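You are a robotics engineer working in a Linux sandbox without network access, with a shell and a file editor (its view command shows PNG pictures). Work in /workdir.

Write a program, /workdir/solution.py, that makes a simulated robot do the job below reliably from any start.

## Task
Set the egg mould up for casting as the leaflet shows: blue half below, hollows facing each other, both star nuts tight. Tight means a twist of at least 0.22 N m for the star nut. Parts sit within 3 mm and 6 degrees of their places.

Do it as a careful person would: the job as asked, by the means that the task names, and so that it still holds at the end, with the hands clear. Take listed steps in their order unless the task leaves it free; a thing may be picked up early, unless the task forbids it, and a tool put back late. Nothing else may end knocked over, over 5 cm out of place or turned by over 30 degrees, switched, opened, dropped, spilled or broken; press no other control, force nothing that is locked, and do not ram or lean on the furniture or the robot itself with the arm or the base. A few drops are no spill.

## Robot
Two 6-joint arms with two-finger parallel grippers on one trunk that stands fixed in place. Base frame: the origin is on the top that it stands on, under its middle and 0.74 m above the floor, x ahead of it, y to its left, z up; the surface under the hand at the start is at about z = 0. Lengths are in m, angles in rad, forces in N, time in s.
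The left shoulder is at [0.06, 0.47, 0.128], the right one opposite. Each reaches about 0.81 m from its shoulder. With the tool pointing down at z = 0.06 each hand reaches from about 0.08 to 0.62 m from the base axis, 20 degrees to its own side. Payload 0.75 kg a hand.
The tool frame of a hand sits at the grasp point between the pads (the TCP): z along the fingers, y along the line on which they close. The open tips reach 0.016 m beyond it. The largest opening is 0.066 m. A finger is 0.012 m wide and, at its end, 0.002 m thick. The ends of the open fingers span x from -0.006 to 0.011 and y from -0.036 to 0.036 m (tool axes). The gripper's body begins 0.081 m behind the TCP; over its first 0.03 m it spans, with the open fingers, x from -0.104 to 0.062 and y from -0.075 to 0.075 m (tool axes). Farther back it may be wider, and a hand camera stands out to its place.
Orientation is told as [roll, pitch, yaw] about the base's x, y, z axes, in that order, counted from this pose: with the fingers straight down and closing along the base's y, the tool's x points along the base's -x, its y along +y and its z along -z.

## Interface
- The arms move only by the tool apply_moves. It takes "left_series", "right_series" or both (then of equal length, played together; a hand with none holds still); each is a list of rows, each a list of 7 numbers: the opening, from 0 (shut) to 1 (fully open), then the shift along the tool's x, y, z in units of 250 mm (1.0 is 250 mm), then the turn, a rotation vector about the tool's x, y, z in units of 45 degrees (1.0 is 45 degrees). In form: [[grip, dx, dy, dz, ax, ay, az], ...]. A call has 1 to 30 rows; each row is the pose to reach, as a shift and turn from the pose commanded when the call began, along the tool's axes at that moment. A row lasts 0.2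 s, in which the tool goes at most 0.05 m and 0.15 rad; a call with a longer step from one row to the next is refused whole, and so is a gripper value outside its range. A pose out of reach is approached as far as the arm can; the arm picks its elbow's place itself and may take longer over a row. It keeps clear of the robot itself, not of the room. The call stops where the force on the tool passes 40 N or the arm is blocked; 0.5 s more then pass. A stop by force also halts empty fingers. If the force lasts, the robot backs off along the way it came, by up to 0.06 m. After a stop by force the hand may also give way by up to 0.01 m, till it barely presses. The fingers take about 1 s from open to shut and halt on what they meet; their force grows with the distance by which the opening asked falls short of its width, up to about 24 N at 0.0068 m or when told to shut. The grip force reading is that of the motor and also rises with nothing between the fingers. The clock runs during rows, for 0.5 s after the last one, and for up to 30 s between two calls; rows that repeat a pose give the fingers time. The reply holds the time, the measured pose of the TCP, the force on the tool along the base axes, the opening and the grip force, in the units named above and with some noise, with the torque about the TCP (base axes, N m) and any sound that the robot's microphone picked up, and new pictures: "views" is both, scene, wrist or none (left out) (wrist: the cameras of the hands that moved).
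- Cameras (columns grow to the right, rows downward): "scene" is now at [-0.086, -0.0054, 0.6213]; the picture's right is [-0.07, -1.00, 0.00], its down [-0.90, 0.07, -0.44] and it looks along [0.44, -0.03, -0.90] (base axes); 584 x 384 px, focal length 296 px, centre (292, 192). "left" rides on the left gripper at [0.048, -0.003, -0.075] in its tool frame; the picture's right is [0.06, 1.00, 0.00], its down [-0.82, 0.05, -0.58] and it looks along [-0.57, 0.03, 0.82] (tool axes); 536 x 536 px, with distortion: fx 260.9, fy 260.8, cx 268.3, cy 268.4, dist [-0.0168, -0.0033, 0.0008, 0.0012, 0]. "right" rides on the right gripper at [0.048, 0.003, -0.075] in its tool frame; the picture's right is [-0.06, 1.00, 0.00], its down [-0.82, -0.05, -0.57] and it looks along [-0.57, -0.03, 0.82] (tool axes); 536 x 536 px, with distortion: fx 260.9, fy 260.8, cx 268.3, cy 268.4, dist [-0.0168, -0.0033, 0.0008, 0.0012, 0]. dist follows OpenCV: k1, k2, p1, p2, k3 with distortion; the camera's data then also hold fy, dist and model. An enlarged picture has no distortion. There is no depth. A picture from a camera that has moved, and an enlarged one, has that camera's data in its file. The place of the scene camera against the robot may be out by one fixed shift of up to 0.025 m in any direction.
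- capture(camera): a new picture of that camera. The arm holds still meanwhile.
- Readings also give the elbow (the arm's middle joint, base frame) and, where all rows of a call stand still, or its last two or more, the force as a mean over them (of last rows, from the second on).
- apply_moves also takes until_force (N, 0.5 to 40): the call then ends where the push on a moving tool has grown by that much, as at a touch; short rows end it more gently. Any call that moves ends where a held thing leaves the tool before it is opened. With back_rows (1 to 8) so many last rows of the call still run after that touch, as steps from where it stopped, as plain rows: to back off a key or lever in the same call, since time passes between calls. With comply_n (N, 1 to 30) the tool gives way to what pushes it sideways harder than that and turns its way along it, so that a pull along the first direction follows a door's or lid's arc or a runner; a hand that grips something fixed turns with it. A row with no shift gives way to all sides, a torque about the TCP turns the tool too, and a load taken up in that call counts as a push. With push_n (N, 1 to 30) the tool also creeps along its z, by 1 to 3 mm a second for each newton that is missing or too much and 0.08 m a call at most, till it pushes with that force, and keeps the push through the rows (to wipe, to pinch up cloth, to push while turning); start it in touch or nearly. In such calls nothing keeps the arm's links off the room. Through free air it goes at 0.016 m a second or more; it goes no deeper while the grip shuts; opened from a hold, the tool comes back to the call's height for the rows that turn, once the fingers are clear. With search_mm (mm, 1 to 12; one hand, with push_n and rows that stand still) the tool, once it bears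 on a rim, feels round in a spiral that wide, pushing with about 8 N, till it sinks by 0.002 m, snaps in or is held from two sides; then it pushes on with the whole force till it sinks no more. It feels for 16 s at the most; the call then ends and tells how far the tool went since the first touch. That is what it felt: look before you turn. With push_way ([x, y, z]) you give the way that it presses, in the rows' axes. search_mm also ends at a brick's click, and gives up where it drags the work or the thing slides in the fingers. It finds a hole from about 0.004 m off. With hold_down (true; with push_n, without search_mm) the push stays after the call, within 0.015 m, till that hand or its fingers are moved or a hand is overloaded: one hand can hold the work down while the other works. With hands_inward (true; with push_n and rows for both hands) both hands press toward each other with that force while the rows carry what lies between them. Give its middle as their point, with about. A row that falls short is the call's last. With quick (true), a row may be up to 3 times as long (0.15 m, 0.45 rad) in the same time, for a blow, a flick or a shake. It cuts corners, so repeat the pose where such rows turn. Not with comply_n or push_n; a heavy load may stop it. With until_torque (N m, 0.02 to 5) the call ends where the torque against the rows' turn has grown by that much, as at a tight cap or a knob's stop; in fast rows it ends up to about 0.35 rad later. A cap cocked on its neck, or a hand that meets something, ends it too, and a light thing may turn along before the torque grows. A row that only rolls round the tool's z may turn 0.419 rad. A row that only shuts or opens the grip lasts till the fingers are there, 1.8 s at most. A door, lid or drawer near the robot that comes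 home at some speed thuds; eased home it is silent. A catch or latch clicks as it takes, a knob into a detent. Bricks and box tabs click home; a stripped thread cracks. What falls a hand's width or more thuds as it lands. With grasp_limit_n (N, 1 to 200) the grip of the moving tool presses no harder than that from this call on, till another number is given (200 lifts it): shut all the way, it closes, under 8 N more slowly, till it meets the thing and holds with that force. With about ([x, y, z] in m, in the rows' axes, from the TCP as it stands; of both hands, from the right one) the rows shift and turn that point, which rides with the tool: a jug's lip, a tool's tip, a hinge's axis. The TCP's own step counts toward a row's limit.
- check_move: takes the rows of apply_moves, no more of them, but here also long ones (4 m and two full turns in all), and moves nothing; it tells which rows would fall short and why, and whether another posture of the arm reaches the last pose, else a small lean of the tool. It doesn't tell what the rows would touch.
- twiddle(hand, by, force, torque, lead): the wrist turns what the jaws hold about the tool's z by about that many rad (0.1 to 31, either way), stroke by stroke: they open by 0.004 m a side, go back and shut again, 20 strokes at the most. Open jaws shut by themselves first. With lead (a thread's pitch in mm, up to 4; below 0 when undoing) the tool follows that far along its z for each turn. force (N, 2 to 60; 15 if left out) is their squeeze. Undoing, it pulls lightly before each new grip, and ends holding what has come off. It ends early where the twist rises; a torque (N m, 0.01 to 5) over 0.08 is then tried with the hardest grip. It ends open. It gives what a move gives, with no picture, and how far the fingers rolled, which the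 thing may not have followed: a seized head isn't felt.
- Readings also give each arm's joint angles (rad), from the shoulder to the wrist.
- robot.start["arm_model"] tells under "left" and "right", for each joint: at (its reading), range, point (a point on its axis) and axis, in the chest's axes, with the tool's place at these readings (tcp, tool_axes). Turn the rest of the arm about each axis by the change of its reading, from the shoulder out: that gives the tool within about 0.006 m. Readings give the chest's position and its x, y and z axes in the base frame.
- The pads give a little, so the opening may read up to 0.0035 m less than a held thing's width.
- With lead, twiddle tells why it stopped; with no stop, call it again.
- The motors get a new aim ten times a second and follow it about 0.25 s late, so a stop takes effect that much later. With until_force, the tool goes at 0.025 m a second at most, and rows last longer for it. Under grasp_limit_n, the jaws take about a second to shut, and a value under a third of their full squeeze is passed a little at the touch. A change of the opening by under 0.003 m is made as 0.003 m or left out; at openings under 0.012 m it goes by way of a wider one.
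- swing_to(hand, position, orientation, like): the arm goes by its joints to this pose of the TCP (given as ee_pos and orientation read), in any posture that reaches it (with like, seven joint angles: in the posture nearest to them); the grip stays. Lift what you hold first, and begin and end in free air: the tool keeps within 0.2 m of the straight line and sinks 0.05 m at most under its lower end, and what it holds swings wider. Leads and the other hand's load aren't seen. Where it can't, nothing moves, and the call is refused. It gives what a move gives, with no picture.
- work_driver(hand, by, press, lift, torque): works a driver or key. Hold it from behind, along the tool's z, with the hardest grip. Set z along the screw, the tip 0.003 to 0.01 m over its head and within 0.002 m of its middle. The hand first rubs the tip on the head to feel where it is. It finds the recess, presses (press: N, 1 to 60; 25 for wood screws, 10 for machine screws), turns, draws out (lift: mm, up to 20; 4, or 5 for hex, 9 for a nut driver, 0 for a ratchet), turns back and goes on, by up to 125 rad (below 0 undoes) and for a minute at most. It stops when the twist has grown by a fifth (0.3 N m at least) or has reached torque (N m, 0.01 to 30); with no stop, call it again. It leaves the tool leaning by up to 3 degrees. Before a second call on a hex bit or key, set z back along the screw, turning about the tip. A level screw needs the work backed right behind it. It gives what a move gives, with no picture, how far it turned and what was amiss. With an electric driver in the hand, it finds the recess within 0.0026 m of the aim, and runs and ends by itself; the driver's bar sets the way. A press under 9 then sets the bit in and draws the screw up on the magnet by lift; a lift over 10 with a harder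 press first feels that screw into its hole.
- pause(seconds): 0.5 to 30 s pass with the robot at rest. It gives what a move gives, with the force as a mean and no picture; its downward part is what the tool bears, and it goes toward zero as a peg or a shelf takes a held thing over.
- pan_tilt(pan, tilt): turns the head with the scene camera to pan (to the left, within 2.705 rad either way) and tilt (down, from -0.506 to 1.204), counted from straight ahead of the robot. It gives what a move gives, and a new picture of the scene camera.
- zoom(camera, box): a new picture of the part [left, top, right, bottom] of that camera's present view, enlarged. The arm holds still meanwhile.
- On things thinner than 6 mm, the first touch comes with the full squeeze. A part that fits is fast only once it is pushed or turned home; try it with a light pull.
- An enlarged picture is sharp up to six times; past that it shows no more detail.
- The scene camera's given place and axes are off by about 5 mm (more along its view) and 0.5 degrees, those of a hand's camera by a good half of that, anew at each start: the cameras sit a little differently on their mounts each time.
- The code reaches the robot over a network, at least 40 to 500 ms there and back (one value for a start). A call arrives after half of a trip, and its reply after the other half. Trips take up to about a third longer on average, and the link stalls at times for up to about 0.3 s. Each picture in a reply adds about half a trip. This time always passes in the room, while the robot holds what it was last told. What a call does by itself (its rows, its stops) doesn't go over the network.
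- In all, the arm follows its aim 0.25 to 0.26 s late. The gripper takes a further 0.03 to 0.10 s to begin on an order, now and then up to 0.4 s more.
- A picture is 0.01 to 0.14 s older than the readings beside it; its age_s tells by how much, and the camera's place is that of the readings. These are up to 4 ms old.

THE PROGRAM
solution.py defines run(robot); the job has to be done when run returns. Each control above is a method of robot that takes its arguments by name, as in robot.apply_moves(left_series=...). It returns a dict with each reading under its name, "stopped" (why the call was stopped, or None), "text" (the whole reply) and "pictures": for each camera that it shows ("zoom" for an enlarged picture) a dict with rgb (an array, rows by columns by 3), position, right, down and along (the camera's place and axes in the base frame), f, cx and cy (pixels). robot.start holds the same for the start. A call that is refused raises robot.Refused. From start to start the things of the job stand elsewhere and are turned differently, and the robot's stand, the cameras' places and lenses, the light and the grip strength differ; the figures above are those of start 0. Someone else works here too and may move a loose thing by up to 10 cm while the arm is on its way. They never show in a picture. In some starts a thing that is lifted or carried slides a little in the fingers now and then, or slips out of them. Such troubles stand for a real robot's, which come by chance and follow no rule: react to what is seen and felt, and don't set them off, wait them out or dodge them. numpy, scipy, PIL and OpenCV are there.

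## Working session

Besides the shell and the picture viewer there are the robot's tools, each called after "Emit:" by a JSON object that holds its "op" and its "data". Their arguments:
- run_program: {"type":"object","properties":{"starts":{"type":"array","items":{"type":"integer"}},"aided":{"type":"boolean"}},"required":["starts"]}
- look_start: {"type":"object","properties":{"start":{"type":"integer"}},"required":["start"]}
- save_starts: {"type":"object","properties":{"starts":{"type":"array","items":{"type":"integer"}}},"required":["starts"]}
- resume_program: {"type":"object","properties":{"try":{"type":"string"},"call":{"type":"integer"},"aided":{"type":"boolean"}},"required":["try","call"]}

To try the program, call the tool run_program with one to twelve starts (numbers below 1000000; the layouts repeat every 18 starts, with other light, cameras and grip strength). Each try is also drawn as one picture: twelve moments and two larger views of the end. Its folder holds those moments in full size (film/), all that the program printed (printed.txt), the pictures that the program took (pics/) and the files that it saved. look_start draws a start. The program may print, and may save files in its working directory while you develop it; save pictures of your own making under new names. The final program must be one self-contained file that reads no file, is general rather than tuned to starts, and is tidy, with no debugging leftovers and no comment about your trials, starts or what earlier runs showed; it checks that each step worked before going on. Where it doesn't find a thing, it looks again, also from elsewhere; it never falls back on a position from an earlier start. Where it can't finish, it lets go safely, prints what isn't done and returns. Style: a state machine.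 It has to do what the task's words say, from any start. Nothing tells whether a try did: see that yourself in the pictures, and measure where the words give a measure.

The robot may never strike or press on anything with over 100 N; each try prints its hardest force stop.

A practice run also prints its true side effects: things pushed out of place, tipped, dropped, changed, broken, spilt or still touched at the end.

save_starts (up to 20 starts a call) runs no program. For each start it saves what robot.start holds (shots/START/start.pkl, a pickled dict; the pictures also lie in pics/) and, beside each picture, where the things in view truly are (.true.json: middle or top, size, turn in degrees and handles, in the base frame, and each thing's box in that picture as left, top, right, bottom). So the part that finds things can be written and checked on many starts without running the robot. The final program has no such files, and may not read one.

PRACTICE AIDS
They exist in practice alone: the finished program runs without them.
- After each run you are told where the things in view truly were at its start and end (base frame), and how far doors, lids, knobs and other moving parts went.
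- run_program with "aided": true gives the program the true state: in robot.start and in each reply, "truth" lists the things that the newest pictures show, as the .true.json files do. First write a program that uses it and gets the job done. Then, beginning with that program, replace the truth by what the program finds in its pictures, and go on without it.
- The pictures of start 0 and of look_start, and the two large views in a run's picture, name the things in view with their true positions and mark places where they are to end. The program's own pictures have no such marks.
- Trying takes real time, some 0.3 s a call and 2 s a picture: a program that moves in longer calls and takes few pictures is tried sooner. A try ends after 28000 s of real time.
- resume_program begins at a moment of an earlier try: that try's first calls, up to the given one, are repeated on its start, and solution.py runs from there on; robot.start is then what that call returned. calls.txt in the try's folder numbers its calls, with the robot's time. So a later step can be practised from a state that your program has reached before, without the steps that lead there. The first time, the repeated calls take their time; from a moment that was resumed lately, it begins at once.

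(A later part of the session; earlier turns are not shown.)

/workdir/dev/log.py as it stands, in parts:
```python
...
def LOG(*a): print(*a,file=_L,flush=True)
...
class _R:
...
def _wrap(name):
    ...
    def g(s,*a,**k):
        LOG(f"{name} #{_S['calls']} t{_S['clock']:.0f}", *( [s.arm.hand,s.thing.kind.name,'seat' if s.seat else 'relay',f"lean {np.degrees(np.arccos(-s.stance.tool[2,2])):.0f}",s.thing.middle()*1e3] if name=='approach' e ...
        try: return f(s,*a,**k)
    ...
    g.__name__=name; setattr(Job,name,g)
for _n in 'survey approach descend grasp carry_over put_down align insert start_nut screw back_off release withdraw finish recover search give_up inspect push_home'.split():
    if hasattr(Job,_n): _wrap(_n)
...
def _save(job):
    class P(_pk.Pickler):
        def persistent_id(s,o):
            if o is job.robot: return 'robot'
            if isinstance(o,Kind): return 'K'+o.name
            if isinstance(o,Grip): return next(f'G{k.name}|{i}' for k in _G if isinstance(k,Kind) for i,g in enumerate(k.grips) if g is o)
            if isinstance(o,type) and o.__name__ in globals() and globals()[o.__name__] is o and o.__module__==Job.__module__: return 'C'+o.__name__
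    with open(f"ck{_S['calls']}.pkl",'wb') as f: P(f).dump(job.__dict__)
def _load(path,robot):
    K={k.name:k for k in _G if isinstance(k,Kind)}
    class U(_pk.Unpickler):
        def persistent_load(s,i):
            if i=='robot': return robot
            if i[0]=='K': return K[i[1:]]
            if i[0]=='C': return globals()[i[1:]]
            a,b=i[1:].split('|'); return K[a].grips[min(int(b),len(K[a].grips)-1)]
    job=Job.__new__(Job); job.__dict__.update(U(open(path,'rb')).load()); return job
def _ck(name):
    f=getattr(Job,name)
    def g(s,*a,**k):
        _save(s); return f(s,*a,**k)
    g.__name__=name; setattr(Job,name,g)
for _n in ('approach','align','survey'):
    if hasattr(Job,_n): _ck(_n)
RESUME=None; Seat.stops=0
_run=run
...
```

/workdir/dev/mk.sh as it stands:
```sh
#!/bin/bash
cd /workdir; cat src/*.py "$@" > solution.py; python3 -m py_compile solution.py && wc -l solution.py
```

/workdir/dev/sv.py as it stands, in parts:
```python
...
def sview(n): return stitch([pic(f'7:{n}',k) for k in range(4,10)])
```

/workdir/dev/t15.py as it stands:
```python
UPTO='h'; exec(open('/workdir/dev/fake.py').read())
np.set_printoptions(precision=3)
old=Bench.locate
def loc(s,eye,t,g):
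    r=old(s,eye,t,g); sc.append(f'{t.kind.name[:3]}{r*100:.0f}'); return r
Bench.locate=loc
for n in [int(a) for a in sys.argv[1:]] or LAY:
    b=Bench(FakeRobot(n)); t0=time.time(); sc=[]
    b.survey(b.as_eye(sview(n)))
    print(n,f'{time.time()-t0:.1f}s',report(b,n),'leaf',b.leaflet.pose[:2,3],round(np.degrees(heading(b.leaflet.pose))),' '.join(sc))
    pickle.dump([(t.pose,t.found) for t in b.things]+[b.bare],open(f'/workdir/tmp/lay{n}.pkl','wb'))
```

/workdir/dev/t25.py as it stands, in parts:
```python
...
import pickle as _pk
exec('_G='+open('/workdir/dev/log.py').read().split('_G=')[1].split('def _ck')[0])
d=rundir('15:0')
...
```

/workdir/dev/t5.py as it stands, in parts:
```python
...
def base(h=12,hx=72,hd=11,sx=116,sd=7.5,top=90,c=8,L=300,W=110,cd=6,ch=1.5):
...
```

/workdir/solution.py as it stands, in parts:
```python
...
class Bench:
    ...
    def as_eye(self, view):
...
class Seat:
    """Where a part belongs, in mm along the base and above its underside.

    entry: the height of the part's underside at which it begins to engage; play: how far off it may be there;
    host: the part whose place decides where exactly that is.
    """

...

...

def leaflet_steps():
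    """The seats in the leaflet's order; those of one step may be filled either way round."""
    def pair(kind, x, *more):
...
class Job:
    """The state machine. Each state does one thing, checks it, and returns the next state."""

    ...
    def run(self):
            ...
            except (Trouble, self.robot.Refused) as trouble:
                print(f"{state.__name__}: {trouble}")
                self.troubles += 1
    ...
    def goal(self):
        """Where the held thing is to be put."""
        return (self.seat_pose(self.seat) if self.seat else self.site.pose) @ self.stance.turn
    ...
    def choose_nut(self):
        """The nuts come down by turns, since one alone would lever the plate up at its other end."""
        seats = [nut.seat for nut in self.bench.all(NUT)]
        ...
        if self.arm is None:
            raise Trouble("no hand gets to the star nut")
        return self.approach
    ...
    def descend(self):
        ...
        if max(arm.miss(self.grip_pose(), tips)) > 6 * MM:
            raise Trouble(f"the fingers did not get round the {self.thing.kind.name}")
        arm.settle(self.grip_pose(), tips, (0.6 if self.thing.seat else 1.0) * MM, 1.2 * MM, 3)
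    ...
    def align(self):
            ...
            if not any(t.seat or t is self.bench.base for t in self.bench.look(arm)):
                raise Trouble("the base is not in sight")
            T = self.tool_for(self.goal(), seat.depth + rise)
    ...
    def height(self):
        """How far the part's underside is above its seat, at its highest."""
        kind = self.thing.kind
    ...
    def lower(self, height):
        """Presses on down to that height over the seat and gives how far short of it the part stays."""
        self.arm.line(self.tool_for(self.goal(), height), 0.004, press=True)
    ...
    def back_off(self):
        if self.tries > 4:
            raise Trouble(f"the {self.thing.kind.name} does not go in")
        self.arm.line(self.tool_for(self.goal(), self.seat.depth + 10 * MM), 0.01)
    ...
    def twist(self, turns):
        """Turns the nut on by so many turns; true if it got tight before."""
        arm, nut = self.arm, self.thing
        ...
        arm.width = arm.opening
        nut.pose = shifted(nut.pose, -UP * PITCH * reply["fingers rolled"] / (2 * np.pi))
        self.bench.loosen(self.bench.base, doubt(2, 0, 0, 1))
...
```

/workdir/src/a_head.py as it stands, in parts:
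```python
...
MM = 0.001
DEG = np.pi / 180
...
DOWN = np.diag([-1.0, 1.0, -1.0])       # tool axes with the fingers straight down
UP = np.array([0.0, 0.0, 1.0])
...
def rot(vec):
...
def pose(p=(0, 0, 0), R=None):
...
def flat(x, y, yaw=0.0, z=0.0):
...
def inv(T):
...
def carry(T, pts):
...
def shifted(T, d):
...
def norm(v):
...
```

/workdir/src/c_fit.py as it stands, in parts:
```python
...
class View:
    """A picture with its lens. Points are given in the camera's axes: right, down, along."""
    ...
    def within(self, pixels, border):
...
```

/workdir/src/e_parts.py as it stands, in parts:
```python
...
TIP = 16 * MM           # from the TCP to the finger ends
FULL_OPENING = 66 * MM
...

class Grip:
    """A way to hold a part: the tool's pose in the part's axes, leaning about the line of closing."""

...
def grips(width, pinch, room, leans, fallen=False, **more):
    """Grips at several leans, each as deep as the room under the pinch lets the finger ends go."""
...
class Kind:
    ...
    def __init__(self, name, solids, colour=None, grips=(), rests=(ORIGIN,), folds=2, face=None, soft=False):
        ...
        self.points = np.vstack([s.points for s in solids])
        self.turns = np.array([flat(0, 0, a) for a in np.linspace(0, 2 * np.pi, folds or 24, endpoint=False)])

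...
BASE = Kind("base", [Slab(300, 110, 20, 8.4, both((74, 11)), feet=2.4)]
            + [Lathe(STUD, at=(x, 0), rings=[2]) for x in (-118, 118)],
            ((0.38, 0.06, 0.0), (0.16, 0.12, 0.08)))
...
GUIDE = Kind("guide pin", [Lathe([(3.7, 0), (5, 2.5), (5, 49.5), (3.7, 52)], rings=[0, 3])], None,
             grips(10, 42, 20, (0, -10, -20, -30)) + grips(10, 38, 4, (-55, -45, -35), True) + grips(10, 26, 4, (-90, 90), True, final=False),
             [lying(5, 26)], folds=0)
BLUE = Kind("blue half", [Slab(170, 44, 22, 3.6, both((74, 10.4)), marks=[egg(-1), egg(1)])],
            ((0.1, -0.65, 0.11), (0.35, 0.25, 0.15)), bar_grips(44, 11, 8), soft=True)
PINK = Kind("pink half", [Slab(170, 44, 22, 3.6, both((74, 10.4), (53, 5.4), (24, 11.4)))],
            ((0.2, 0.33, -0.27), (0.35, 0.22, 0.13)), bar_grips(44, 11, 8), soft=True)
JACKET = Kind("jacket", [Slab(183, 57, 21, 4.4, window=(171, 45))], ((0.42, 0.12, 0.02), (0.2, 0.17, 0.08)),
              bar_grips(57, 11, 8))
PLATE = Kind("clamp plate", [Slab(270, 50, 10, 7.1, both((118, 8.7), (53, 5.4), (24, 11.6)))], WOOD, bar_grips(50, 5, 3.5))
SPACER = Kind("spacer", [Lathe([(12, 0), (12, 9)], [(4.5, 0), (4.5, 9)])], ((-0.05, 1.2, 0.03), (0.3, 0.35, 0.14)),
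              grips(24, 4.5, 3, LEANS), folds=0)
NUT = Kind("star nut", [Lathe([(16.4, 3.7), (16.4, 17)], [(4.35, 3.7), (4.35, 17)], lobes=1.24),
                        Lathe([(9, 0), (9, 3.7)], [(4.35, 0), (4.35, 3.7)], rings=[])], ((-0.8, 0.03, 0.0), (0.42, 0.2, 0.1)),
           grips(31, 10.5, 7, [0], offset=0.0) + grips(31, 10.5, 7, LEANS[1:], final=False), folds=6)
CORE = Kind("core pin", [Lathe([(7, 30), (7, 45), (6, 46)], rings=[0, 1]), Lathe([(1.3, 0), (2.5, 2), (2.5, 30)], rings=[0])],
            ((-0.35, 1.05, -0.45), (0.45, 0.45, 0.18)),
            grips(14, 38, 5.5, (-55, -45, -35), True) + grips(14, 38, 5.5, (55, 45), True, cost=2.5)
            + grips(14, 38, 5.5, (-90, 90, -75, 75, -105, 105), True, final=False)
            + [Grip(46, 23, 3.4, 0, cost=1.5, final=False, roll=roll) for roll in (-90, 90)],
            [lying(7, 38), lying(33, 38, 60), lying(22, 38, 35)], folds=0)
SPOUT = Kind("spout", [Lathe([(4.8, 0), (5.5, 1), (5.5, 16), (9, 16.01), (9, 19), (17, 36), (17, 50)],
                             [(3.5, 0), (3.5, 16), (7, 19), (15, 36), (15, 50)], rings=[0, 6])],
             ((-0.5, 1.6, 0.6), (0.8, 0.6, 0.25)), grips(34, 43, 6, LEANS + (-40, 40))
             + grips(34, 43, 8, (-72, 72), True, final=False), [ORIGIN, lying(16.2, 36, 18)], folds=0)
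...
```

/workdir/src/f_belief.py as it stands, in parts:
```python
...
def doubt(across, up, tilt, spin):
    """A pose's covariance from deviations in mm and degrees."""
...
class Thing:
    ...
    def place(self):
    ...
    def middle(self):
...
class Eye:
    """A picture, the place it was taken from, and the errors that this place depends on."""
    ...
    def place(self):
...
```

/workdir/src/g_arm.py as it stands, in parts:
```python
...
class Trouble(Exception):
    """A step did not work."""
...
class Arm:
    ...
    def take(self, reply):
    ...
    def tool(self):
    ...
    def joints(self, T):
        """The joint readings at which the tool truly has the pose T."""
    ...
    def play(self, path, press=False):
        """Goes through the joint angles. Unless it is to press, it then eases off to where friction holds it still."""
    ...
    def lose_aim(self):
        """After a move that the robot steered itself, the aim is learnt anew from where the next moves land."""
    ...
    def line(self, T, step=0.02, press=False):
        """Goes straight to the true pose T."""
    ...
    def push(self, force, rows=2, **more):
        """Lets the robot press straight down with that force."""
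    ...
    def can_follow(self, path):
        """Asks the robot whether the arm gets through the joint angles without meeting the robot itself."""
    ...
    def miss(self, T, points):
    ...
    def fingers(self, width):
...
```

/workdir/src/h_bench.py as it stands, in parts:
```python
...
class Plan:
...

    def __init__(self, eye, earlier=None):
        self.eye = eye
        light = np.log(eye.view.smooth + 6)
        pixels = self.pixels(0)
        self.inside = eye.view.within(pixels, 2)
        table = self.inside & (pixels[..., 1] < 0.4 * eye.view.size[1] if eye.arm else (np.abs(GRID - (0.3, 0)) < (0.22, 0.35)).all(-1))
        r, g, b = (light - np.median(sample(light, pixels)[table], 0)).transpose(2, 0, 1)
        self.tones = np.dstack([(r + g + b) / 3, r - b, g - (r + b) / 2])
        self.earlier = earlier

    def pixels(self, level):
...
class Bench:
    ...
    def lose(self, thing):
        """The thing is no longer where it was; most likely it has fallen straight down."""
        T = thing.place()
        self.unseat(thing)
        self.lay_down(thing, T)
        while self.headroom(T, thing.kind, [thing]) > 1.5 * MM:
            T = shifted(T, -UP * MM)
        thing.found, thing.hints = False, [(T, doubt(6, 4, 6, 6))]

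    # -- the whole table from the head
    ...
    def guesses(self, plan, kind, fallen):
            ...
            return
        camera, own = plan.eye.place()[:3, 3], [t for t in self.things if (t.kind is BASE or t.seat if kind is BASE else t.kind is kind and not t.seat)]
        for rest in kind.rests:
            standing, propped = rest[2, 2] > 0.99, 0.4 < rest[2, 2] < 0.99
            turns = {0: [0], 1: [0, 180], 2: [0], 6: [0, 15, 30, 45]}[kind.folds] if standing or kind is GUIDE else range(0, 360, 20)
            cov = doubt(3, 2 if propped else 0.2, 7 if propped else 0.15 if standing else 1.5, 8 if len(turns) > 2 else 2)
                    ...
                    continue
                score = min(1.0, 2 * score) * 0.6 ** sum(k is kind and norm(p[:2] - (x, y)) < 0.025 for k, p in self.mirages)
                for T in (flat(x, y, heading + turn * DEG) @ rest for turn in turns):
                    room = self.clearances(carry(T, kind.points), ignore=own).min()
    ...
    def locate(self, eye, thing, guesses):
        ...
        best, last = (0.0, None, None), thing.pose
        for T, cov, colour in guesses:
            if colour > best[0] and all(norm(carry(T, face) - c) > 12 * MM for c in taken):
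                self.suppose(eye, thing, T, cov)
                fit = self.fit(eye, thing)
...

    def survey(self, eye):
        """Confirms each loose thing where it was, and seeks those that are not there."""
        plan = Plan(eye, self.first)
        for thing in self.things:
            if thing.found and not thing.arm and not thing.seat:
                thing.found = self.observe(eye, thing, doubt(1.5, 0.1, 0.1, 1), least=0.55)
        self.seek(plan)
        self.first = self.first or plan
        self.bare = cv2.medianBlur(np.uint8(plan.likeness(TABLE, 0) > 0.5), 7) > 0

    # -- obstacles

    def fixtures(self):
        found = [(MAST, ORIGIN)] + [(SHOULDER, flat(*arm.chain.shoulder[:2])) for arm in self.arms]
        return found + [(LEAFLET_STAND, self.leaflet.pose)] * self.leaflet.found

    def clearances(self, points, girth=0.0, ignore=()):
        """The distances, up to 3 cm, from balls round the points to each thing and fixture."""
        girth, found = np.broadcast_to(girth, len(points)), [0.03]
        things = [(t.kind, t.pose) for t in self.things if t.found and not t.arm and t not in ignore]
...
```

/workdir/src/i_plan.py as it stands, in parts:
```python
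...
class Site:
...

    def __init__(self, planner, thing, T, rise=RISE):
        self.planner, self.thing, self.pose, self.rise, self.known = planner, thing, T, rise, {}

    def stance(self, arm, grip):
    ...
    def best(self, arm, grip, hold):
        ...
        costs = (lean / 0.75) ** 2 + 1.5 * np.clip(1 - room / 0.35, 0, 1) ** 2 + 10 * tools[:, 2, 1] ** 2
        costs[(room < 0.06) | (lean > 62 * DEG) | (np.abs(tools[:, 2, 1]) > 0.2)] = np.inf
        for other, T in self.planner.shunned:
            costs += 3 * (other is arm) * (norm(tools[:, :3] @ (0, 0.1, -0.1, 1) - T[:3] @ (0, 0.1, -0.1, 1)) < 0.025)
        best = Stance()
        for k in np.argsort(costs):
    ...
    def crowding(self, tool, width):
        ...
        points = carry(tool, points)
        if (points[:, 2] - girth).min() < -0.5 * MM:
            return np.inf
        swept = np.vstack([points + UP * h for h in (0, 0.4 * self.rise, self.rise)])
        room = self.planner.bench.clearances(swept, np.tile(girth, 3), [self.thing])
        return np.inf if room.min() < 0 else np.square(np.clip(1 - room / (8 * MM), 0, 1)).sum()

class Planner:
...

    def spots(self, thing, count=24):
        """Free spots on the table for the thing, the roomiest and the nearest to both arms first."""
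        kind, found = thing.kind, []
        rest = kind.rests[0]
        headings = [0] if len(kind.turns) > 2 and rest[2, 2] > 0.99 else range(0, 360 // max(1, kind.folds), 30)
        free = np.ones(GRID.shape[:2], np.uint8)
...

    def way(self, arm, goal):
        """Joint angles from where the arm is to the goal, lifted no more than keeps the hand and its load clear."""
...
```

```bash
cd /workdir && python3 - <<'EOF'
def sub(path, old, new, count=1):
    s=open(path).read()
    assert old in s, (path, old)
    open(path,'w').write(s.replace(old,new,count))
H='src/h_bench.py'
sub(H,'''        camera, own = plan.eye.place()[:3, 3], [t for t in self.things if (t.kind is BASE or t.seat if kind is BASE else t.kind is kind and not t.seat)]
''','''        camera = plan.eye.place()[:3, 3]
        own = [t for thing in self.all(kind) if not thing.seat for t in [thing] + self.riders(thing)]
''')
sub(H,'''            standing, propped = rest[2, 2] > 0.99, 0.4 < rest[2, 2] < 0.99
''','''            standing, propped = rest[2, 2] > 0.99, is_propped(rest)
''')
sub('src/e_parts.py','''class Grip:
''','''def is_propped(rest):
    """Whether a part can only lie so while it leans on something."""
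    return 0.4 < rest[2, 2] < 0.99


class Grip:
''')
sub(H,'''    def __init__(self, eye, earlier=None):
        self.eye = eye
        light = np.log(eye.view.smooth + 6)
        pixels = self.pixels(0)
        self.inside = eye.view.within(pixels, 2)
        table = self.inside & (pixels[..., 1] < 0.4 * eye.view.size[1] if eye.arm else (np.abs(GRID - (0.3, 0)) < (0.22, 0.35)).all(-1))
        r, g, b''','''    def __init__(self, eye, table, earlier=None):
        self.eye, self.earlier = eye, earlier
        light = np.log(eye.view.smooth + 6)
        pixels = self.pixels(0)
        self.inside = eye.view.within(pixels, 2)
        table = table & self.inside & (pixels[..., 1] < eye.view.size[1] * (0.5 if eye.arm else 1))
        if not table.any():
            raise Trouble("the table is not in sight")
        r, g, b''')
sub(H,'''g - (r + b) / 2])
        self.earlier = earlier
''','''g - (r + b) / 2])
''')
sub(H,'''        T = thing.place()
        self.unseat(thing)
        self.lay_down(thing, T)
        while self.headroom(T, thing.kind, [thing]) > 1.5 * MM:
            T = shifted(T, -UP * MM)
        thing.found, thing.hints = False, [(T, doubt(6, 4, 6, 6))]
''','''        self.unseat(thing)
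        self.lay_down(thing, shifted(thing.place(), -UP * self.fall(thing)))
        thing.found, thing.hints = False, [(thing.pose, doubt(6, 4, 6, 6))]
''')
s=open(H).read()
a=s.index('    def survey('); b=s.index('    # -- obstacles')
s=s[:a]+'''    def survey(self, eye):
        """Confirms each loose thing where it was, and seeks those that are not there."""
        plan = Plan(eye, (np.abs(GRID - (0.3, 0)) < (0.22, 0.35)).all(-1), self.first)
        for thing in self.things:
            if thing.found and not thing.arm and not thing.seat:
                thing.found = self.observe(eye, thing, doubt(1.5, 0.1, 0.1, 1), least=0.55) or thing is self.leaflet
        self.seek(plan)
        self.first = self.first or plan
        self.bare = cv2.medianBlur(np.uint8(plan.likeness(TABLE, 0) > 0.5), 7) > 0

    def scan(self, arm):
        """Seeks the things that are not found with a hand's camera."""
        eye = arm.eye()
        known = [t for t in self.things if t.found and not t.arm and t is not self.leaflet]
        if known:
            self.anchor(eye, known)
        self.seek(Plan(eye, self.bare))

'''+s[b:]
s=s.rstrip('\n')+'''

    def fall(self, thing):
        """How far the thing is above what lies under it."""
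        drop = 0.0
        while self.headroom(shifted(thing.place(), -UP * drop), thing.kind, [thing]) > 1.5 * MM:
            drop += MM
        return drop

'''
open(H,'w').write(s)

P='src/i_plan.py'
sub(P,'''    def __init__(self, planner, thing, T, rise=RISE):
        self.planner, self.thing, self.pose, self.rise, self.known = planner, thing, T, rise, {}
''','''    def __init__(self, planner, thing, T, rise=RISE, give=0.0):
        """rise: how far the way up from it has to be free; give: how much tighter than true it may seem."""
        self.planner, self.thing, self.pose, self.rise, self.give, self.known = planner, thing, T, rise, give, {}
''')
sub(P,'''(np.abs(tools[:, 2, 1]) > 0.2)] = np.inf
        for other, T in self.planner.shunned:
            costs += 3 * (other is arm) * (norm(tools[:, :3] @ (0, 0.1, -0.1, 1) - T[:3] @ (0, 0.1, -0.1, 1)) < 0.025)
''','''(np.abs(tools[:, 2, 1]) > 0.55)] = np.inf
        for other, T, penalty in self.planner.shunned:
            costs[(other is arm) & (norm((tools - T)[:, :3] @ (0, 0.1, -0.1, 1)) < 0.025)] += penalty
''')
sub(P,'''        if (points[:, 2] - girth).min() < -0.5 * MM:
''','''        if (points[:, 2] - girth).min() < -0.5 * MM - self.give:
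''')
sub(P,'''        return np.inf if room.min() < 0 else''','''        return np.inf if room.min() < -self.give else''')
sub(P,'''    def spots(self, thing, count=24):
        """Free spots on the table for the thing, the roomiest and the nearest to both arms first."""
        kind, found = thing.kind, []
        rest = kind.rests[0]
''','''    def start(self, thing):
        """The site where the thing lies."""
        thing.pose = levelled(thing.kind, thing.pose)
        sunk = -self.bench.headroom(thing.pose, thing.kind, [thing])
        return Site(self, thing, thing.pose, give=np.clip(sunk, 0, 3 * MM))

    def spots(self, thing):
        return [spot for rest in thing.kind.rests if not is_propped(rest) for spot in self.spots_for(thing, rest)]

    def spots_for(self, thing, rest, count=24):
        """Free spots on the table for the thing, the roomiest and the nearest to both arms first."""
        kind, found = thing.kind, []
''')
sub(P,'''    def way(self, arm, goal):''','''    def lookout(self, point):
        """An arm, and its tool's pose from which its camera looks down on the point; None if there is none."""
        points, girth = hand_shape(FULL_OPENING)
        found = []
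        for arm in self.bench.arms:
            for lean in (20, 0, -20):
                for heading in range(0, 360, 30):
                    R = rot((0, 0, heading * DEG)) @ rot((0, lean * DEG, 0)) @ DOWN
                    T = pose(point - R @ carry(arm.mount, (0, -0.05, 0.27)), R)
                    if arm.room(T) > 0.15 and self.bench.clearances(carry(T, points), girth).min() > 0.02 and T[2, 3] > 0.07:
                        found.append((lean / 40 + min(arm.room(T), 0.5), arm, T))
        return max(found, key=lambda f: f[0])[1:] if found else None

    def way(self, arm, goal):''')
EOF
cat > src/j_job.py <<'EOF'


# ---------------------------------------------------------------- the job

PITCH = 1.25 * MM
TIGHT = 0.3                             # N m, with a margin over the 0.22 asked for
PATIENCE = 30                           # troubles before the job is given up
MOVED = doubt(10, 0.2, 0.2, 6)          # how far a loose thing is sought round its place
AMISS = doubt(4, 4, 4, 4)               # and one that has been put down
TURNED = doubt(0.2, 0.4, 0.2, 6)        # the slack in the pose of a nut on its stud
LOOKOUTS = [np.array([x, y, 0]) for x in (0.08, 0.27, 0.46) for y in (-0.45, -0.15, 0.15, 0.45)]


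class Seat:
    """Where a part belongs, in mm along the base and above its underside.

    entry: the height of the part's underside at which it begins to engage; play: how far off it may be there;
    host: the part whose place decides where exactly that is.
    """

    def __init__(self, kind, x, z, entry, play, host=BASE):
        self.kind, self.host, self.thing = kind, host, None
        self.offset, self.depth, self.play = np.array([x, 0, z]) * MM, (entry - z) * MM, play * MM
        self.stops = 0      # how many times in a row a nut here has stood the full twist

    def done(self):
        return self.thing is not None and (self.kind is not NUT or self.stops >= 2)


def leaflet_steps():
    """The seats in the leaflet's order; those of one step may be filled either way round."""
    def pair(kind, x, *more):
        return [Seat(kind, side * x, *more) for side in (-1, 1)]

    return [pair(GUIDE, 74, 8, 20, 1.5), [Seat(BLUE, 0, 20, 60, 1.3)], [Seat(PINK, 0, 42, 60, 1.3)],
            [Seat(JACKET, 0, 20, 64, 0.9, PINK)], [Seat(JACKET, 0, 41, 64, 0.9, PINK)], [Seat(PLATE, 0, 64, 98, 1.3)],
            pair(SPACER, 118, 74, 98, 1.5), pair(NUT, 118, 83, 98, 1.2), pair(CORE, 53, 44, 74, 1.3, PLATE),
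            pair(SPOUT, 24, 58, 74, 1.0, PLATE)]


class Job:
    """The state machine. Each state does one thing, checks it, and returns the next state."""

    def __init__(self, robot):
        self.robot, self.bench = robot, Bench(robot)
        self.planner, self.steps = Planner(self.bench), leaflet_steps()
        self.arm = self.thing = self.stance = self.seat = self.site = self.lookouts = None
        self.troubles = self.rounds = self.tries = 0
        self.inspected = False

    def run(self):
        state = self.survey
        while state:
            try:
                state = state()
            except (Trouble, self.robot.Refused, ValueError, cv2.error) as trouble:
                print(f"{state.__name__}: {trouble}")
                self.troubles += 1
                if state == self.leave:
                    state = self.report
                else:
                    state = self.recover if self.troubles < PATIENCE + 3 else self.leave

    # -- seats and what is in them

    def open_step(self):
        return next((step for step in self.steps if not all(seat.done() for seat in step)), [])

    def exposed(self):
        """The filled seats whose parts nothing holds down."""
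        filled = [[seat for seat in step if seat.thing] for step in self.steps if any(seat.thing for seat in step)]
        return [seat for step in filled for seat in step if step is filled[-1] or seat.kind is CORE]

    def seat_pose(self, seat):
        host, = self.bench.all(seat.host)
        along = host.pose if host.pose[:3, 0] @ self.bench.base.pose[:3, 0] > 0 else host.pose @ flat(0, 0, np.pi)
        return along @ pose(seat.offset - (host.seat.offset if host.seat else 0))

    def seat_site(self, thing, seat):
        return Site(self.planner, thing, self.seat_pose(seat), seat.depth + 20 * MM)

    def in_place(self, thing, seat):
        """Whether the thing sits in the seat; a nut does so anywhere on its stud."""
        T = inv(self.seat_pose(seat)) @ thing.place()
        off = carry(T, thing.kind.middle) - thing.kind.middle
        if thing.kind is NUT:
            return norm(off[:2]) < 5 * MM and off[2] < seat.depth
        ends = carry(T, thing.kind.feet)
        return (norm(off[:2]) < 2.5 * MM and np.ptp(ends[:, 1]) < 5 * MM and np.abs(ends[:, 2]).max() < 3 * MM
                and T[2, 2] > np.cos(5.5 * DEG))

    def take_stock(self):
        """Counts a part as seated if it is seen in its place, however it got there, and as loose if it is not."""
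        for seat in self.exposed():
            if not self.in_place(seat.thing, seat):
                print(f"the {seat.kind.name} is not in its place")
                self.bench.unseat(seat.thing)
        for seat in self.open_step():
            for thing in self.bench.all(seat.kind):
                if thing.found and not (thing.seat or thing.arm or seat.thing) and self.in_place(thing, seat):
                    self.bench.lay_down(thing, thing.pose, seat)

    # -- the thing in hand

    def goal(self):
        """Where the held thing is to be put."""
        return (self.seat_pose(self.seat) if self.seat else self.site.pose) @ self.stance.turn

    def tool_for(self, rise):
        """The tool's pose that has the held thing that much above its goal."""
        return shifted(self.goal() @ inv(self.thing.pose), UP * rise)

    def grip_pose(self, rise=0.0):
        return shifted(self.thing.pose @ self.stance.turn @ self.stance.grip.tool, UP * rise)

    def height(self):
        """How far the part's underside is above its seat, at its highest."""
        return carry(inv(self.seat_pose(self.seat)) @ self.thing.place(), self.thing.kind.feet)[:, 2].max()

    def holding(self):
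        return -4.5 * MM < self.arm.opening - self.stance.grip.width < 5 * MM

    def check_hold(self):
        if not self.holding():
            raise Trouble(f"the {self.thing.kind.name} is not between the fingers")

    # -- moves that several states share

    def travel(self, arm, T, then=None):
        """Takes the tool through free air to T, if the robot agrees to that and to the pose that is to follow."""
        path = self.planner.way(arm, arm.joints(T))
        if then is not None and not arm.can_follow(path + [arm.joints(then)]):
            self.planner.shunned.append((arm, then, np.inf))
            return False
        arm.play(path)
        return True

    def park(self, *arms):
        for arm in arms:
            home = pose((0.26, 0.48 * np.sign(arm.chain.shoulder[1]), 0.3), DOWN)
            if norm(arm.read[:3, 3] - home[:3, 3]) > 0.03:
                self.travel(arm, home)

    def take_turn(self, arm):
        self.arm = arm
        self.park(*(other for other in self.bench.arms if other is not arm))

    def lift(self, arm, height):
        """Goes straight up, as far as the arm reaches."""
        tops = [shifted(arm.tool(), UP * height * share) for share in (1, 0.7, 0.4)]
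        for top in [T for T in tops if arm.chain.room(arm.joints(T)) > 0][:1]:
            arm.line(top, 0.015)

    def lower(self, height):
        """Presses on down to that height over the seat and gives how far short of it the part stays."""
        self.arm.line(self.tool_for(height), 0.004, press=True)
        self.check_hold()
        return self.height() - height

    def watch(self, slack=None, jump=None):
        """Looks at the thing with the hand's camera; if it is not there, the same look is not relied on again."""
        thing = self.thing
        if thing not in self.bench.look(self.arm, thing, slack, jump):
            self.planner.shunned.append((self.arm, self.stance.tool, 2.0))
            if not thing.seat:
                self.bench.mirages.append((thing.kind, thing.middle()))
                self.bench.lose(thing)
            raise Trouble(f"the {thing.kind.name} is not where it was")

    def twist(self, turns):
        """Turns the nut on by so many turns; true if it got tight before."""
        arm, nut = self.arm, self.thing
        reply = arm.take(self.robot.twiddle(hand=arm.hand, by=float(2 * np.pi * turns), lead=PITCH / MM, torque=TIGHT))
        arm.lose_aim()
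        arm.width = arm.opening
        nut.pose = shifted(nut.pose, -UP * PITCH * reply["fingers rolled"] / (2 * np.pi))
        self.bench.loosen(self.bench.base, doubt(2, 0, 0, 1))
        return "torque" in (reply["stopped"] or "")

    # -- states: finding out what is to be done next

    def survey(self):
        self.park(*self.bench.arms)
        self.bench.survey(self.bench.head_eye(np.pad(GRID[::20, ::20].reshape(-1, 2), ((0, 0), (0, 1))), 8 / 3))
        return self.inspect if self.exposed() and self.bench.base.found else self.choose

    def inspect(self):
        """Looks closely at the mould from the head."""
        bench = self.bench
        self.park(*bench.arms)
        eye = bench.head_eye(carry(bench.base.pose, lattice((-165, -70, 0), (165, 70, 120))), 4.5)
        if not bench.anchor(eye, [bench.base] + bench.riders(bench.base)):
            raise Trouble("the mould is not where it was")
        for seat in self.exposed():
            if not bench.observe(eye, seat.thing, None, AMISS, least=0.35):
                print(f"the {seat.kind.name} is not to be seen in its place")
                bench.lose(seat.thing)
        self.inspected = True
        return self.choose

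    def search(self):
        """Looks again with the head, then with the hands from place to place, nearest to where the thing was first."""
        if self.lookouts is None:
            self.lookouts = sorted(LOOKOUTS, key=lambda point: -norm(point - self.thing.middle()))
            return self.survey
        if not self.lookouts:
            self.lookouts, self.bench.mirages = None, []
            self.troubles += PATIENCE // 2 - 1
            raise Trouble(f"no {self.thing.kind.name} is to be found")
        lookout = self.planner.lookout(self.lookouts.pop())
        if lookout:
            arm, T = lookout
            self.take_turn(arm)
            arm.width = FULL_OPENING
            if self.travel(arm, T, T):
                self.bench.scan(arm)
        return self.choose

    def choose(self):
        bench = self.bench
        if self.arm and self.arm.load:
            return self.reroute
        self.take_stock()
        step = self.open_step()
        if not step:
            return self.report if self.inspected else self.inspect
        if self.troubles >= PATIENCE or self.rounds >= 100:
            return self.leave
        seats, things = [seat for seat in step if not seat.thing], [t for t in bench.all(step[0].kind) if not t.seat]
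        if not bench.base.found or seats and not any(thing.found for thing in things):
            self.thing = things[0] if bench.base.found else bench.base
            return self.search
        self.lookouts, self.tries = None, 0
        if seats:
            self.choose_part([thing for thing in things if thing.found], seats)
        else:
            self.choose_nut(step)
        return self.approach

    def choose_part(self, things, seats):
        routes = {}
        for thing in things:
            start = self.planner.start(thing)
            for seat in seats:
                site = self.seat_site(thing, seat)
                routes[thing, seat] = (*self.planner.route(start, site), site)

        def total(pair):
            rest = [route[0] for (thing, seat), route in routes.items() if thing is not pair[0] and seat is not pair[1]]
            return routes[pair][0] + 0.99 * min(min(rest, default=0), 20)

        self.thing, seat = min(routes, key=total)
        cost, stance, self.site, site = routes[self.thing, seat]
        if not np.isfinite(cost):
            self.bench.mirages.append((self.thing.kind, self.thing.middle()))
            self.bench.lose(self.thing)
            raise Trouble(f"no hand gets the {self.thing.kind.name} to its place")
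        self.stance, self.seat = stance, seat if self.site is site else None

    def choose_nut(self, seats):
        """The nuts come down by turns, since one alone would lever the plate up at its other end."""
        self.seat = max(seats, key=lambda seat: (not seat.stops, seat is not self.seat, -seat.stops))
        self.thing = self.seat.thing
        site = Site(self.planner, self.thing, self.thing.pose)
        self.stance = min((site.stance(arm, NUT.grips[0]) for arm in self.bench.arms), key=lambda s: s.cost)
        if self.stance.arm is None:
            raise Trouble("no hand gets to the star nut")

    def reroute(self):
        """Finds anew where the held thing can go: into a seat while there are tries left, else onto the table."""
        thing, grip, planner = self.thing, self.stance.grip, self.planner
        self.tries += 2
        hopeful = grip.final and self.tries <= 6 and self.troubles < PATIENCE and self.bench.base.found
        as_held = pose(R=DOWN) @ thing.pose
        as_held = shifted(as_held, -UP * carry(as_held, thing.kind.points)[:, 2].min())
        for options in ([(seat, self.seat_site(thing, seat)) for seat in self.open_step()
                         if hopeful and seat.kind is thing.kind and not seat.thing],
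                        [(None, spot) for spot in planner.spots(thing)],
                        [(None, spot) for spot in planner.spots_for(thing, as_held)]):
            costs = [site.best(self.arm, grip, inv(thing.pose)).cost for _, site in options]
            if np.isfinite(costs).any():
                self.seat, self.site = options[np.argmin(costs)]
                return self.carry_over
        return self.leave

    # -- states: taking a thing

    def approach(self):
        arm, thing = self.stance.arm, self.thing
        self.take_turn(arm)
        self.rounds, self.inspected, arm.width = self.rounds + 1, False, self.stance.width
        if not self.travel(arm, self.grip_pose(RISE), self.grip_pose()):
            return self.choose
        planned = thing.middle()
        self.watch(*((TURNED, AMISS) if thing.seat else (doubt(2, 0.2, 0.2, 2), MOVED)))
        return self.descend if norm(thing.middle() - planned) < 20 * MM else self.choose

    def descend(self):
        arm = self.arm
        tips = [(0.004, side * arm.width / 2, TIP) for side in (-1, 1)]
        jump = None if self.thing.seat else MOVED
        arm.line(self.grip_pose(24 * MM))
        self.watch(None, jump)
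        arm.settle(self.grip_pose(22 * MM), tips, 1.5 * MM, 4 * MM)
        arm.line(self.grip_pose(), 0.01)
        self.watch(None, jump)
        if max(arm.miss(self.grip_pose(), tips)) > 6 * MM:
            raise Trouble(f"the fingers did not get round the {self.thing.kind.name}")
        arm.settle(self.grip_pose(), tips, (0.6 if self.thing.seat else 1.0) * MM, 1.2 * MM, 3)
        return self.screw if self.thing.seat else self.grasp

    def grasp(self):
        arm, thing = self.arm, self.thing
        arm.fingers(0)
        self.check_hold()
        self.bench.take_up(arm, thing, thing.pose @ self.stance.turn, self.stance.grip)
        self.lift(arm, RISE)
        self.check_hold()
        self.bench.look(arm)
        return self.carry_over

    def carry_over(self):
        stance = self.site.best(self.arm, self.stance.grip, inv(self.thing.pose))
        if stance.arm is None:
            return self.reroute
        self.stance = stance
        if not self.travel(self.arm, self.tool_for(self.site.rise), self.tool_for(0)):
            self.planner.shunned.append((self.arm, stance.tool, np.inf))
            return self.carry_over
        return self.align if self.seat else self.put_down

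    # -- states: putting it down

    def put_down(self):
        self.bench.look(self.arm)
        self.arm.line(self.tool_for(8 * MM))
        self.check_hold()
        self.arm.line(self.tool_for(-3 * MM), 0.004)
        return self.release

    def align(self):
        arm, seat = self.arm, self.seat
        for rise in (10 * MM, 5 * MM, 4 * MM, 4 * MM, 4 * MM):
            self.check_hold()
            if not any(t.seat or t is self.bench.base for t in self.bench.look(arm)):
                raise Trouble("the base is not in sight")
            T, feet = self.tool_for(seat.depth + rise), carry(self.thing.pose, self.thing.kind.feet)
            sideways, height = arm.miss(T, feet)
            if rise < 5 * MM and sideways < 0.6 * seat.play and height < 2.5 * MM:
                break
            arm.line(T)
            arm.settle(T, feet, 0.6 * seat.play, 2 * MM, 3)
        return self.insert

    def insert(self):
        arm, seat = self.arm, self.seat
        self.tries += 1
        if self.lower(seat.depth - 8 * MM) > 2.8 * MM:
            arm.push(10, search_mm=4)
            self.check_hold()
            self.bench.loosen(self.bench.base, doubt(1, 0, 0, 0.5))
            if self.height() > max(seat.depth - 6 * MM, 3 * MM):
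                return self.back_off
        return self.start_nut if seat.kind is NUT else self.push_home

    def push_home(self):
        """Presses past the seat; a part that seems to follow all the way has given in the fingers instead."""
        for height in np.linspace(self.height(), -7 * MM, int(max(self.height(), 0) / (20 * MM)) + 2)[1:]:
            if self.lower(height) > 5 * MM and height > 0:
                self.arm.push(12, rows=10)
        return self.release if -5.5 * MM < self.height() < 3 * MM else self.back_off

    def back_off(self):
        self.arm.line(self.tool_for(self.seat.depth + 12 * MM), 0.01)
        if self.tries > 3:
            raise Trouble(f"the {self.thing.kind.name} does not go in")
        return self.align

    def start_nut(self):
        self.arm.play([self.arm.q])
        self.bench.lay_down(self.thing, shifted(self.goal(), UP * self.height()), self.seat)
        self.twist(2.0)
        return self.withdraw

    def screw(self):
        tight = self.twist(np.clip((self.height() - 0.6 * MM) / PITCH, 0.8, 2.4))
        self.seat.stops = self.seat.stops + 1 if tight else 0
        return self.withdraw

    def release(self):
        self.arm.play([self.arm.q])
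        self.arm.fingers(self.stance.width)
        self.bench.lay_down(self.thing, self.goal(), self.seat)
        return self.withdraw

    def withdraw(self):
        self.lift(self.arm, 35 * MM)
        self.watch(TURNED if self.thing.kind is NUT and self.seat else None, AMISS)
        return self.choose

    # -- states: after trouble, and at the end

    def recover(self):
        """Makes sure what is in the hand, frees it from its surroundings, and has the table looked over."""
        arm, thing = self.arm, self.thing
        if arm and norm(arm.read[:3, 3]) and arm.read[2, 3] < 0.27:
            if arm.load:
                arm.fingers(0)
                if not self.holding():
                    self.bench.lose(thing)
                    if self.seat:
                        thing.hints.append((self.goal(), doubt(1.5, 3, 2, 2)))
            if not arm.load and arm.width < MM and arm.opening > 3 * MM:
                arm.fingers(arm.opening + 14 * MM)
            self.lift(arm, 55 * MM)
        return self.survey

    def leave(self):
        """Gives up: lowers what is still held onto what is under it, lets go, and gets out of the way."""
        arm = self.arm
        if arm and arm.load:
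            arm.line(shifted(arm.tool(), -UP * self.bench.fall(arm.load)), 0.01)
            arm.fingers(FULL_OPENING)
            self.bench.lose(arm.load)
            self.lift(arm, RISE)
        self.park(*self.bench.arms)
        return self.report

    def report(self):
        left = [seat for step in self.steps for seat in step if not seat.done()]
        for seat in left:
            print(f"Not done: a {seat.kind.name} is not {'tight' if seat.thing else 'in its place'}.")
        if not left:
            print("The mould is set up.")


def run(robot):
    Job(robot).run()
EOF
python3 - <<'EOF'
def sub(path, old, new, count=1):
    s=open(path).read()
    assert old in s, (path, old)
    open(path,'w').write(s.replace(old,new,count))
sub('/workdir/src/e_parts.py','''        self.turns = np''','''        self.feet = np.array([(x * (folds == 2), 0, 0) for x in (self.low[0], self.high[0])])   # what has to be in place
        self.turns = np''')
sub('/workdir/src/j_job.py','''        if arm and norm(arm.read[:3, 3]) and arm.read[2, 3] < 0.27:
            if arm.load:
                arm.fingers(0)
                if not self.holding():
                    self.bench.lose(thing)
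                    if self.seat:
                        thing.hints.append((self.goal(), doubt(1.5, 3, 2, 2)))
            if not arm.load and arm.width < MM and arm.opening > 3 * MM:
                arm.fingers(arm.opening + 14 * MM)
            self.lift(arm, 55 * MM)
''','''        if arm and arm.load:
            arm.fingers(0)
            if not self.holding():
                self.bench.lose(thing)
                if self.seat:
                    thing.hints.append((self.seat_pose(self.seat), doubt(1.5, 3, 2, 2)))
        if arm and not arm.load and arm.width < MM and arm.opening > 3 * MM:
            arm.fingers(arm.opening + 14 * MM)
        if arm and arm.read[2, 3] < 0.2:
            self.lift(arm, 55 * MM)
''')
L='/workdir/dev/log.py'
sub(L,"recover search give_up inspect push_home'","recover search leave reroute report inspect push_home'")
sub(L,"[s.arm.hand,s.thing","[s.stance.arm.hand,s.thing")
sub(L,"""            if o is job.robot: return 'robot'
""","""            if o is job.robot: return 'robot'
            if isinstance(o,Plan): return 'plan'
""")
sub(L,"""            if i=='robot': return robot
""","""            if i=='robot': return robot
            if i=='plan': return True
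""")
sub(L,"""    with open(f"ck{_S['calls']}.pkl",'wb') as f: P(f).dump(job.__dict__)
""","""    with open(f"ck{_S['calls']}.pkl",'wb') as f: P(f).dump(job.__dict__)
    p=job.bench.first
    if p and not _S.get('first'):
        _S['first']=1; v=p.eye.view; _pk.dump((v.rgb,v.f,v.centre,v.given),open('first.pkl','wb'))
""")
sub(L,"""job.__dict__.update(U(open(path,'rb')).load()); return job
""","""job.__dict__.update(U(open(path,'rb')).load())
    if job.bench.first:
        rgb,f,c,G=_pk.load(open(path.rsplit('/',1)[0]+'/first.pkl','rb'))
        v=View(dict(rgb=rgb,f=f[0],cx=c[0]+.5,cy=c[1]+.5,position=G[:3,3],right=G[:3,0],down=G[:3,1],along=G[:3,2]))
        job.bench.first=Plan(Eye(v,v.given,[job.bench.head]),(np.abs(GRID-(0.3,0))<(0.22,0.35)).all(-1))
    return job
""")
sub(L,"RESUME=None; Seat.stops=0","""_loc=Bench.locate
def _lc(s,eye,t,g):
    r=_loc(s,eye,t,g)
    if s.first or not t.found: LOG(f"    LOCATE {t.kind.name} {t.found} {r:.2f} of {len(g)} at {t.middle()*1e3} tilt {np.degrees(np.arccos(np.clip(t.pose[2,2],-1,1))):.0f}")
    return r
Bench.locate=_lc
import builtins as _bi
def print(*a,**k):
    if 'file' not in k: LOG('  PRINT',*a); a=(f"#{_S['calls']}",)+a
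    _bi.print(*a,**k)
RESUME=None""")
sub('/workdir/dev/t15.py',"b.survey(b.as_eye(sview(n)))","v=sview(n); b.survey(Eye(v,v.given,[b.head]))")
EOF
dev/mk.sh dev/log.py && python3 dev/t15.py 0 9 12
```

```text
2036 solution.py
0 23.6s scale 1.0007 rms 0.4 leaf [ 0.509 -0.035] -89 blu92 pin81 bas84 lea68 pin89 cla89 jac79 jac76 gui63 gui64 spo71 spo60 spa79 spa78 sta75 sta75 cor66 cor59
9 25.4s scale 0.9992 rms 0.4 core pin off 1.3mm 5 0; leaf [ 0.481 -0.007] -85 blu90 pin91 bas82 lea70 pin89 cla92 jac80 jac78 gui62 gui60 spo79 spo66 spa78 spa77 sta80 sta76 cor68 cor63
12 26.6s scale 1.0003 rms 0.5 leaf [ 0.565 -0.129] -88 blu91 pin92 bas84 lea69 pin92 cla90 jac85 jac77 gui62 gui61 spo65 spo64 spa79 spa76 sta78 sta72 cor63 cor60
```

```bash
cd /workdir && python3 - <<'EOF'
def sub(path, old, new, count=1):
    s=open(path).read()
    assert old in s, (path, old)
    open(path,'w').write(s.replace(old,new,count))
J='src/j_job.py'
sub(J,'''            self.planner.shunned.append((self.arm, stance.tool, np.inf))
''','')
sub(J,"append((arm, then, np.inf))","append((arm, then, 5.0))")
sub('src/i_plan.py','''< 0.025)] += penalty
''','''< 0.025)] += penalty
        costs[costs > 12] = np.inf
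''')
H='src/h_bench.py'
sub(H,'''                score = min(1.0, 2 * score) * 0.6 ** sum(k is kind and norm(p[:2] - (x, y)) < 0.025 for k, p in self.mirages)
''','''                score = min(1.0, 2 * score)
''')
sub(H,'''        for T, cov, colour in guesses:
''','''        for T, cov, colour in guesses:
            colour *= 0.7 ** sum(kind is thing.kind and norm(carry(T, kind.middle) - p) < 0.02 for kind, p in self.mirages)
''')
EOF
dev/mk.sh dev/log.py; python3 -m pyflakes solution.py 2>/dev/null | head
```

```text
2037 solution.py
```

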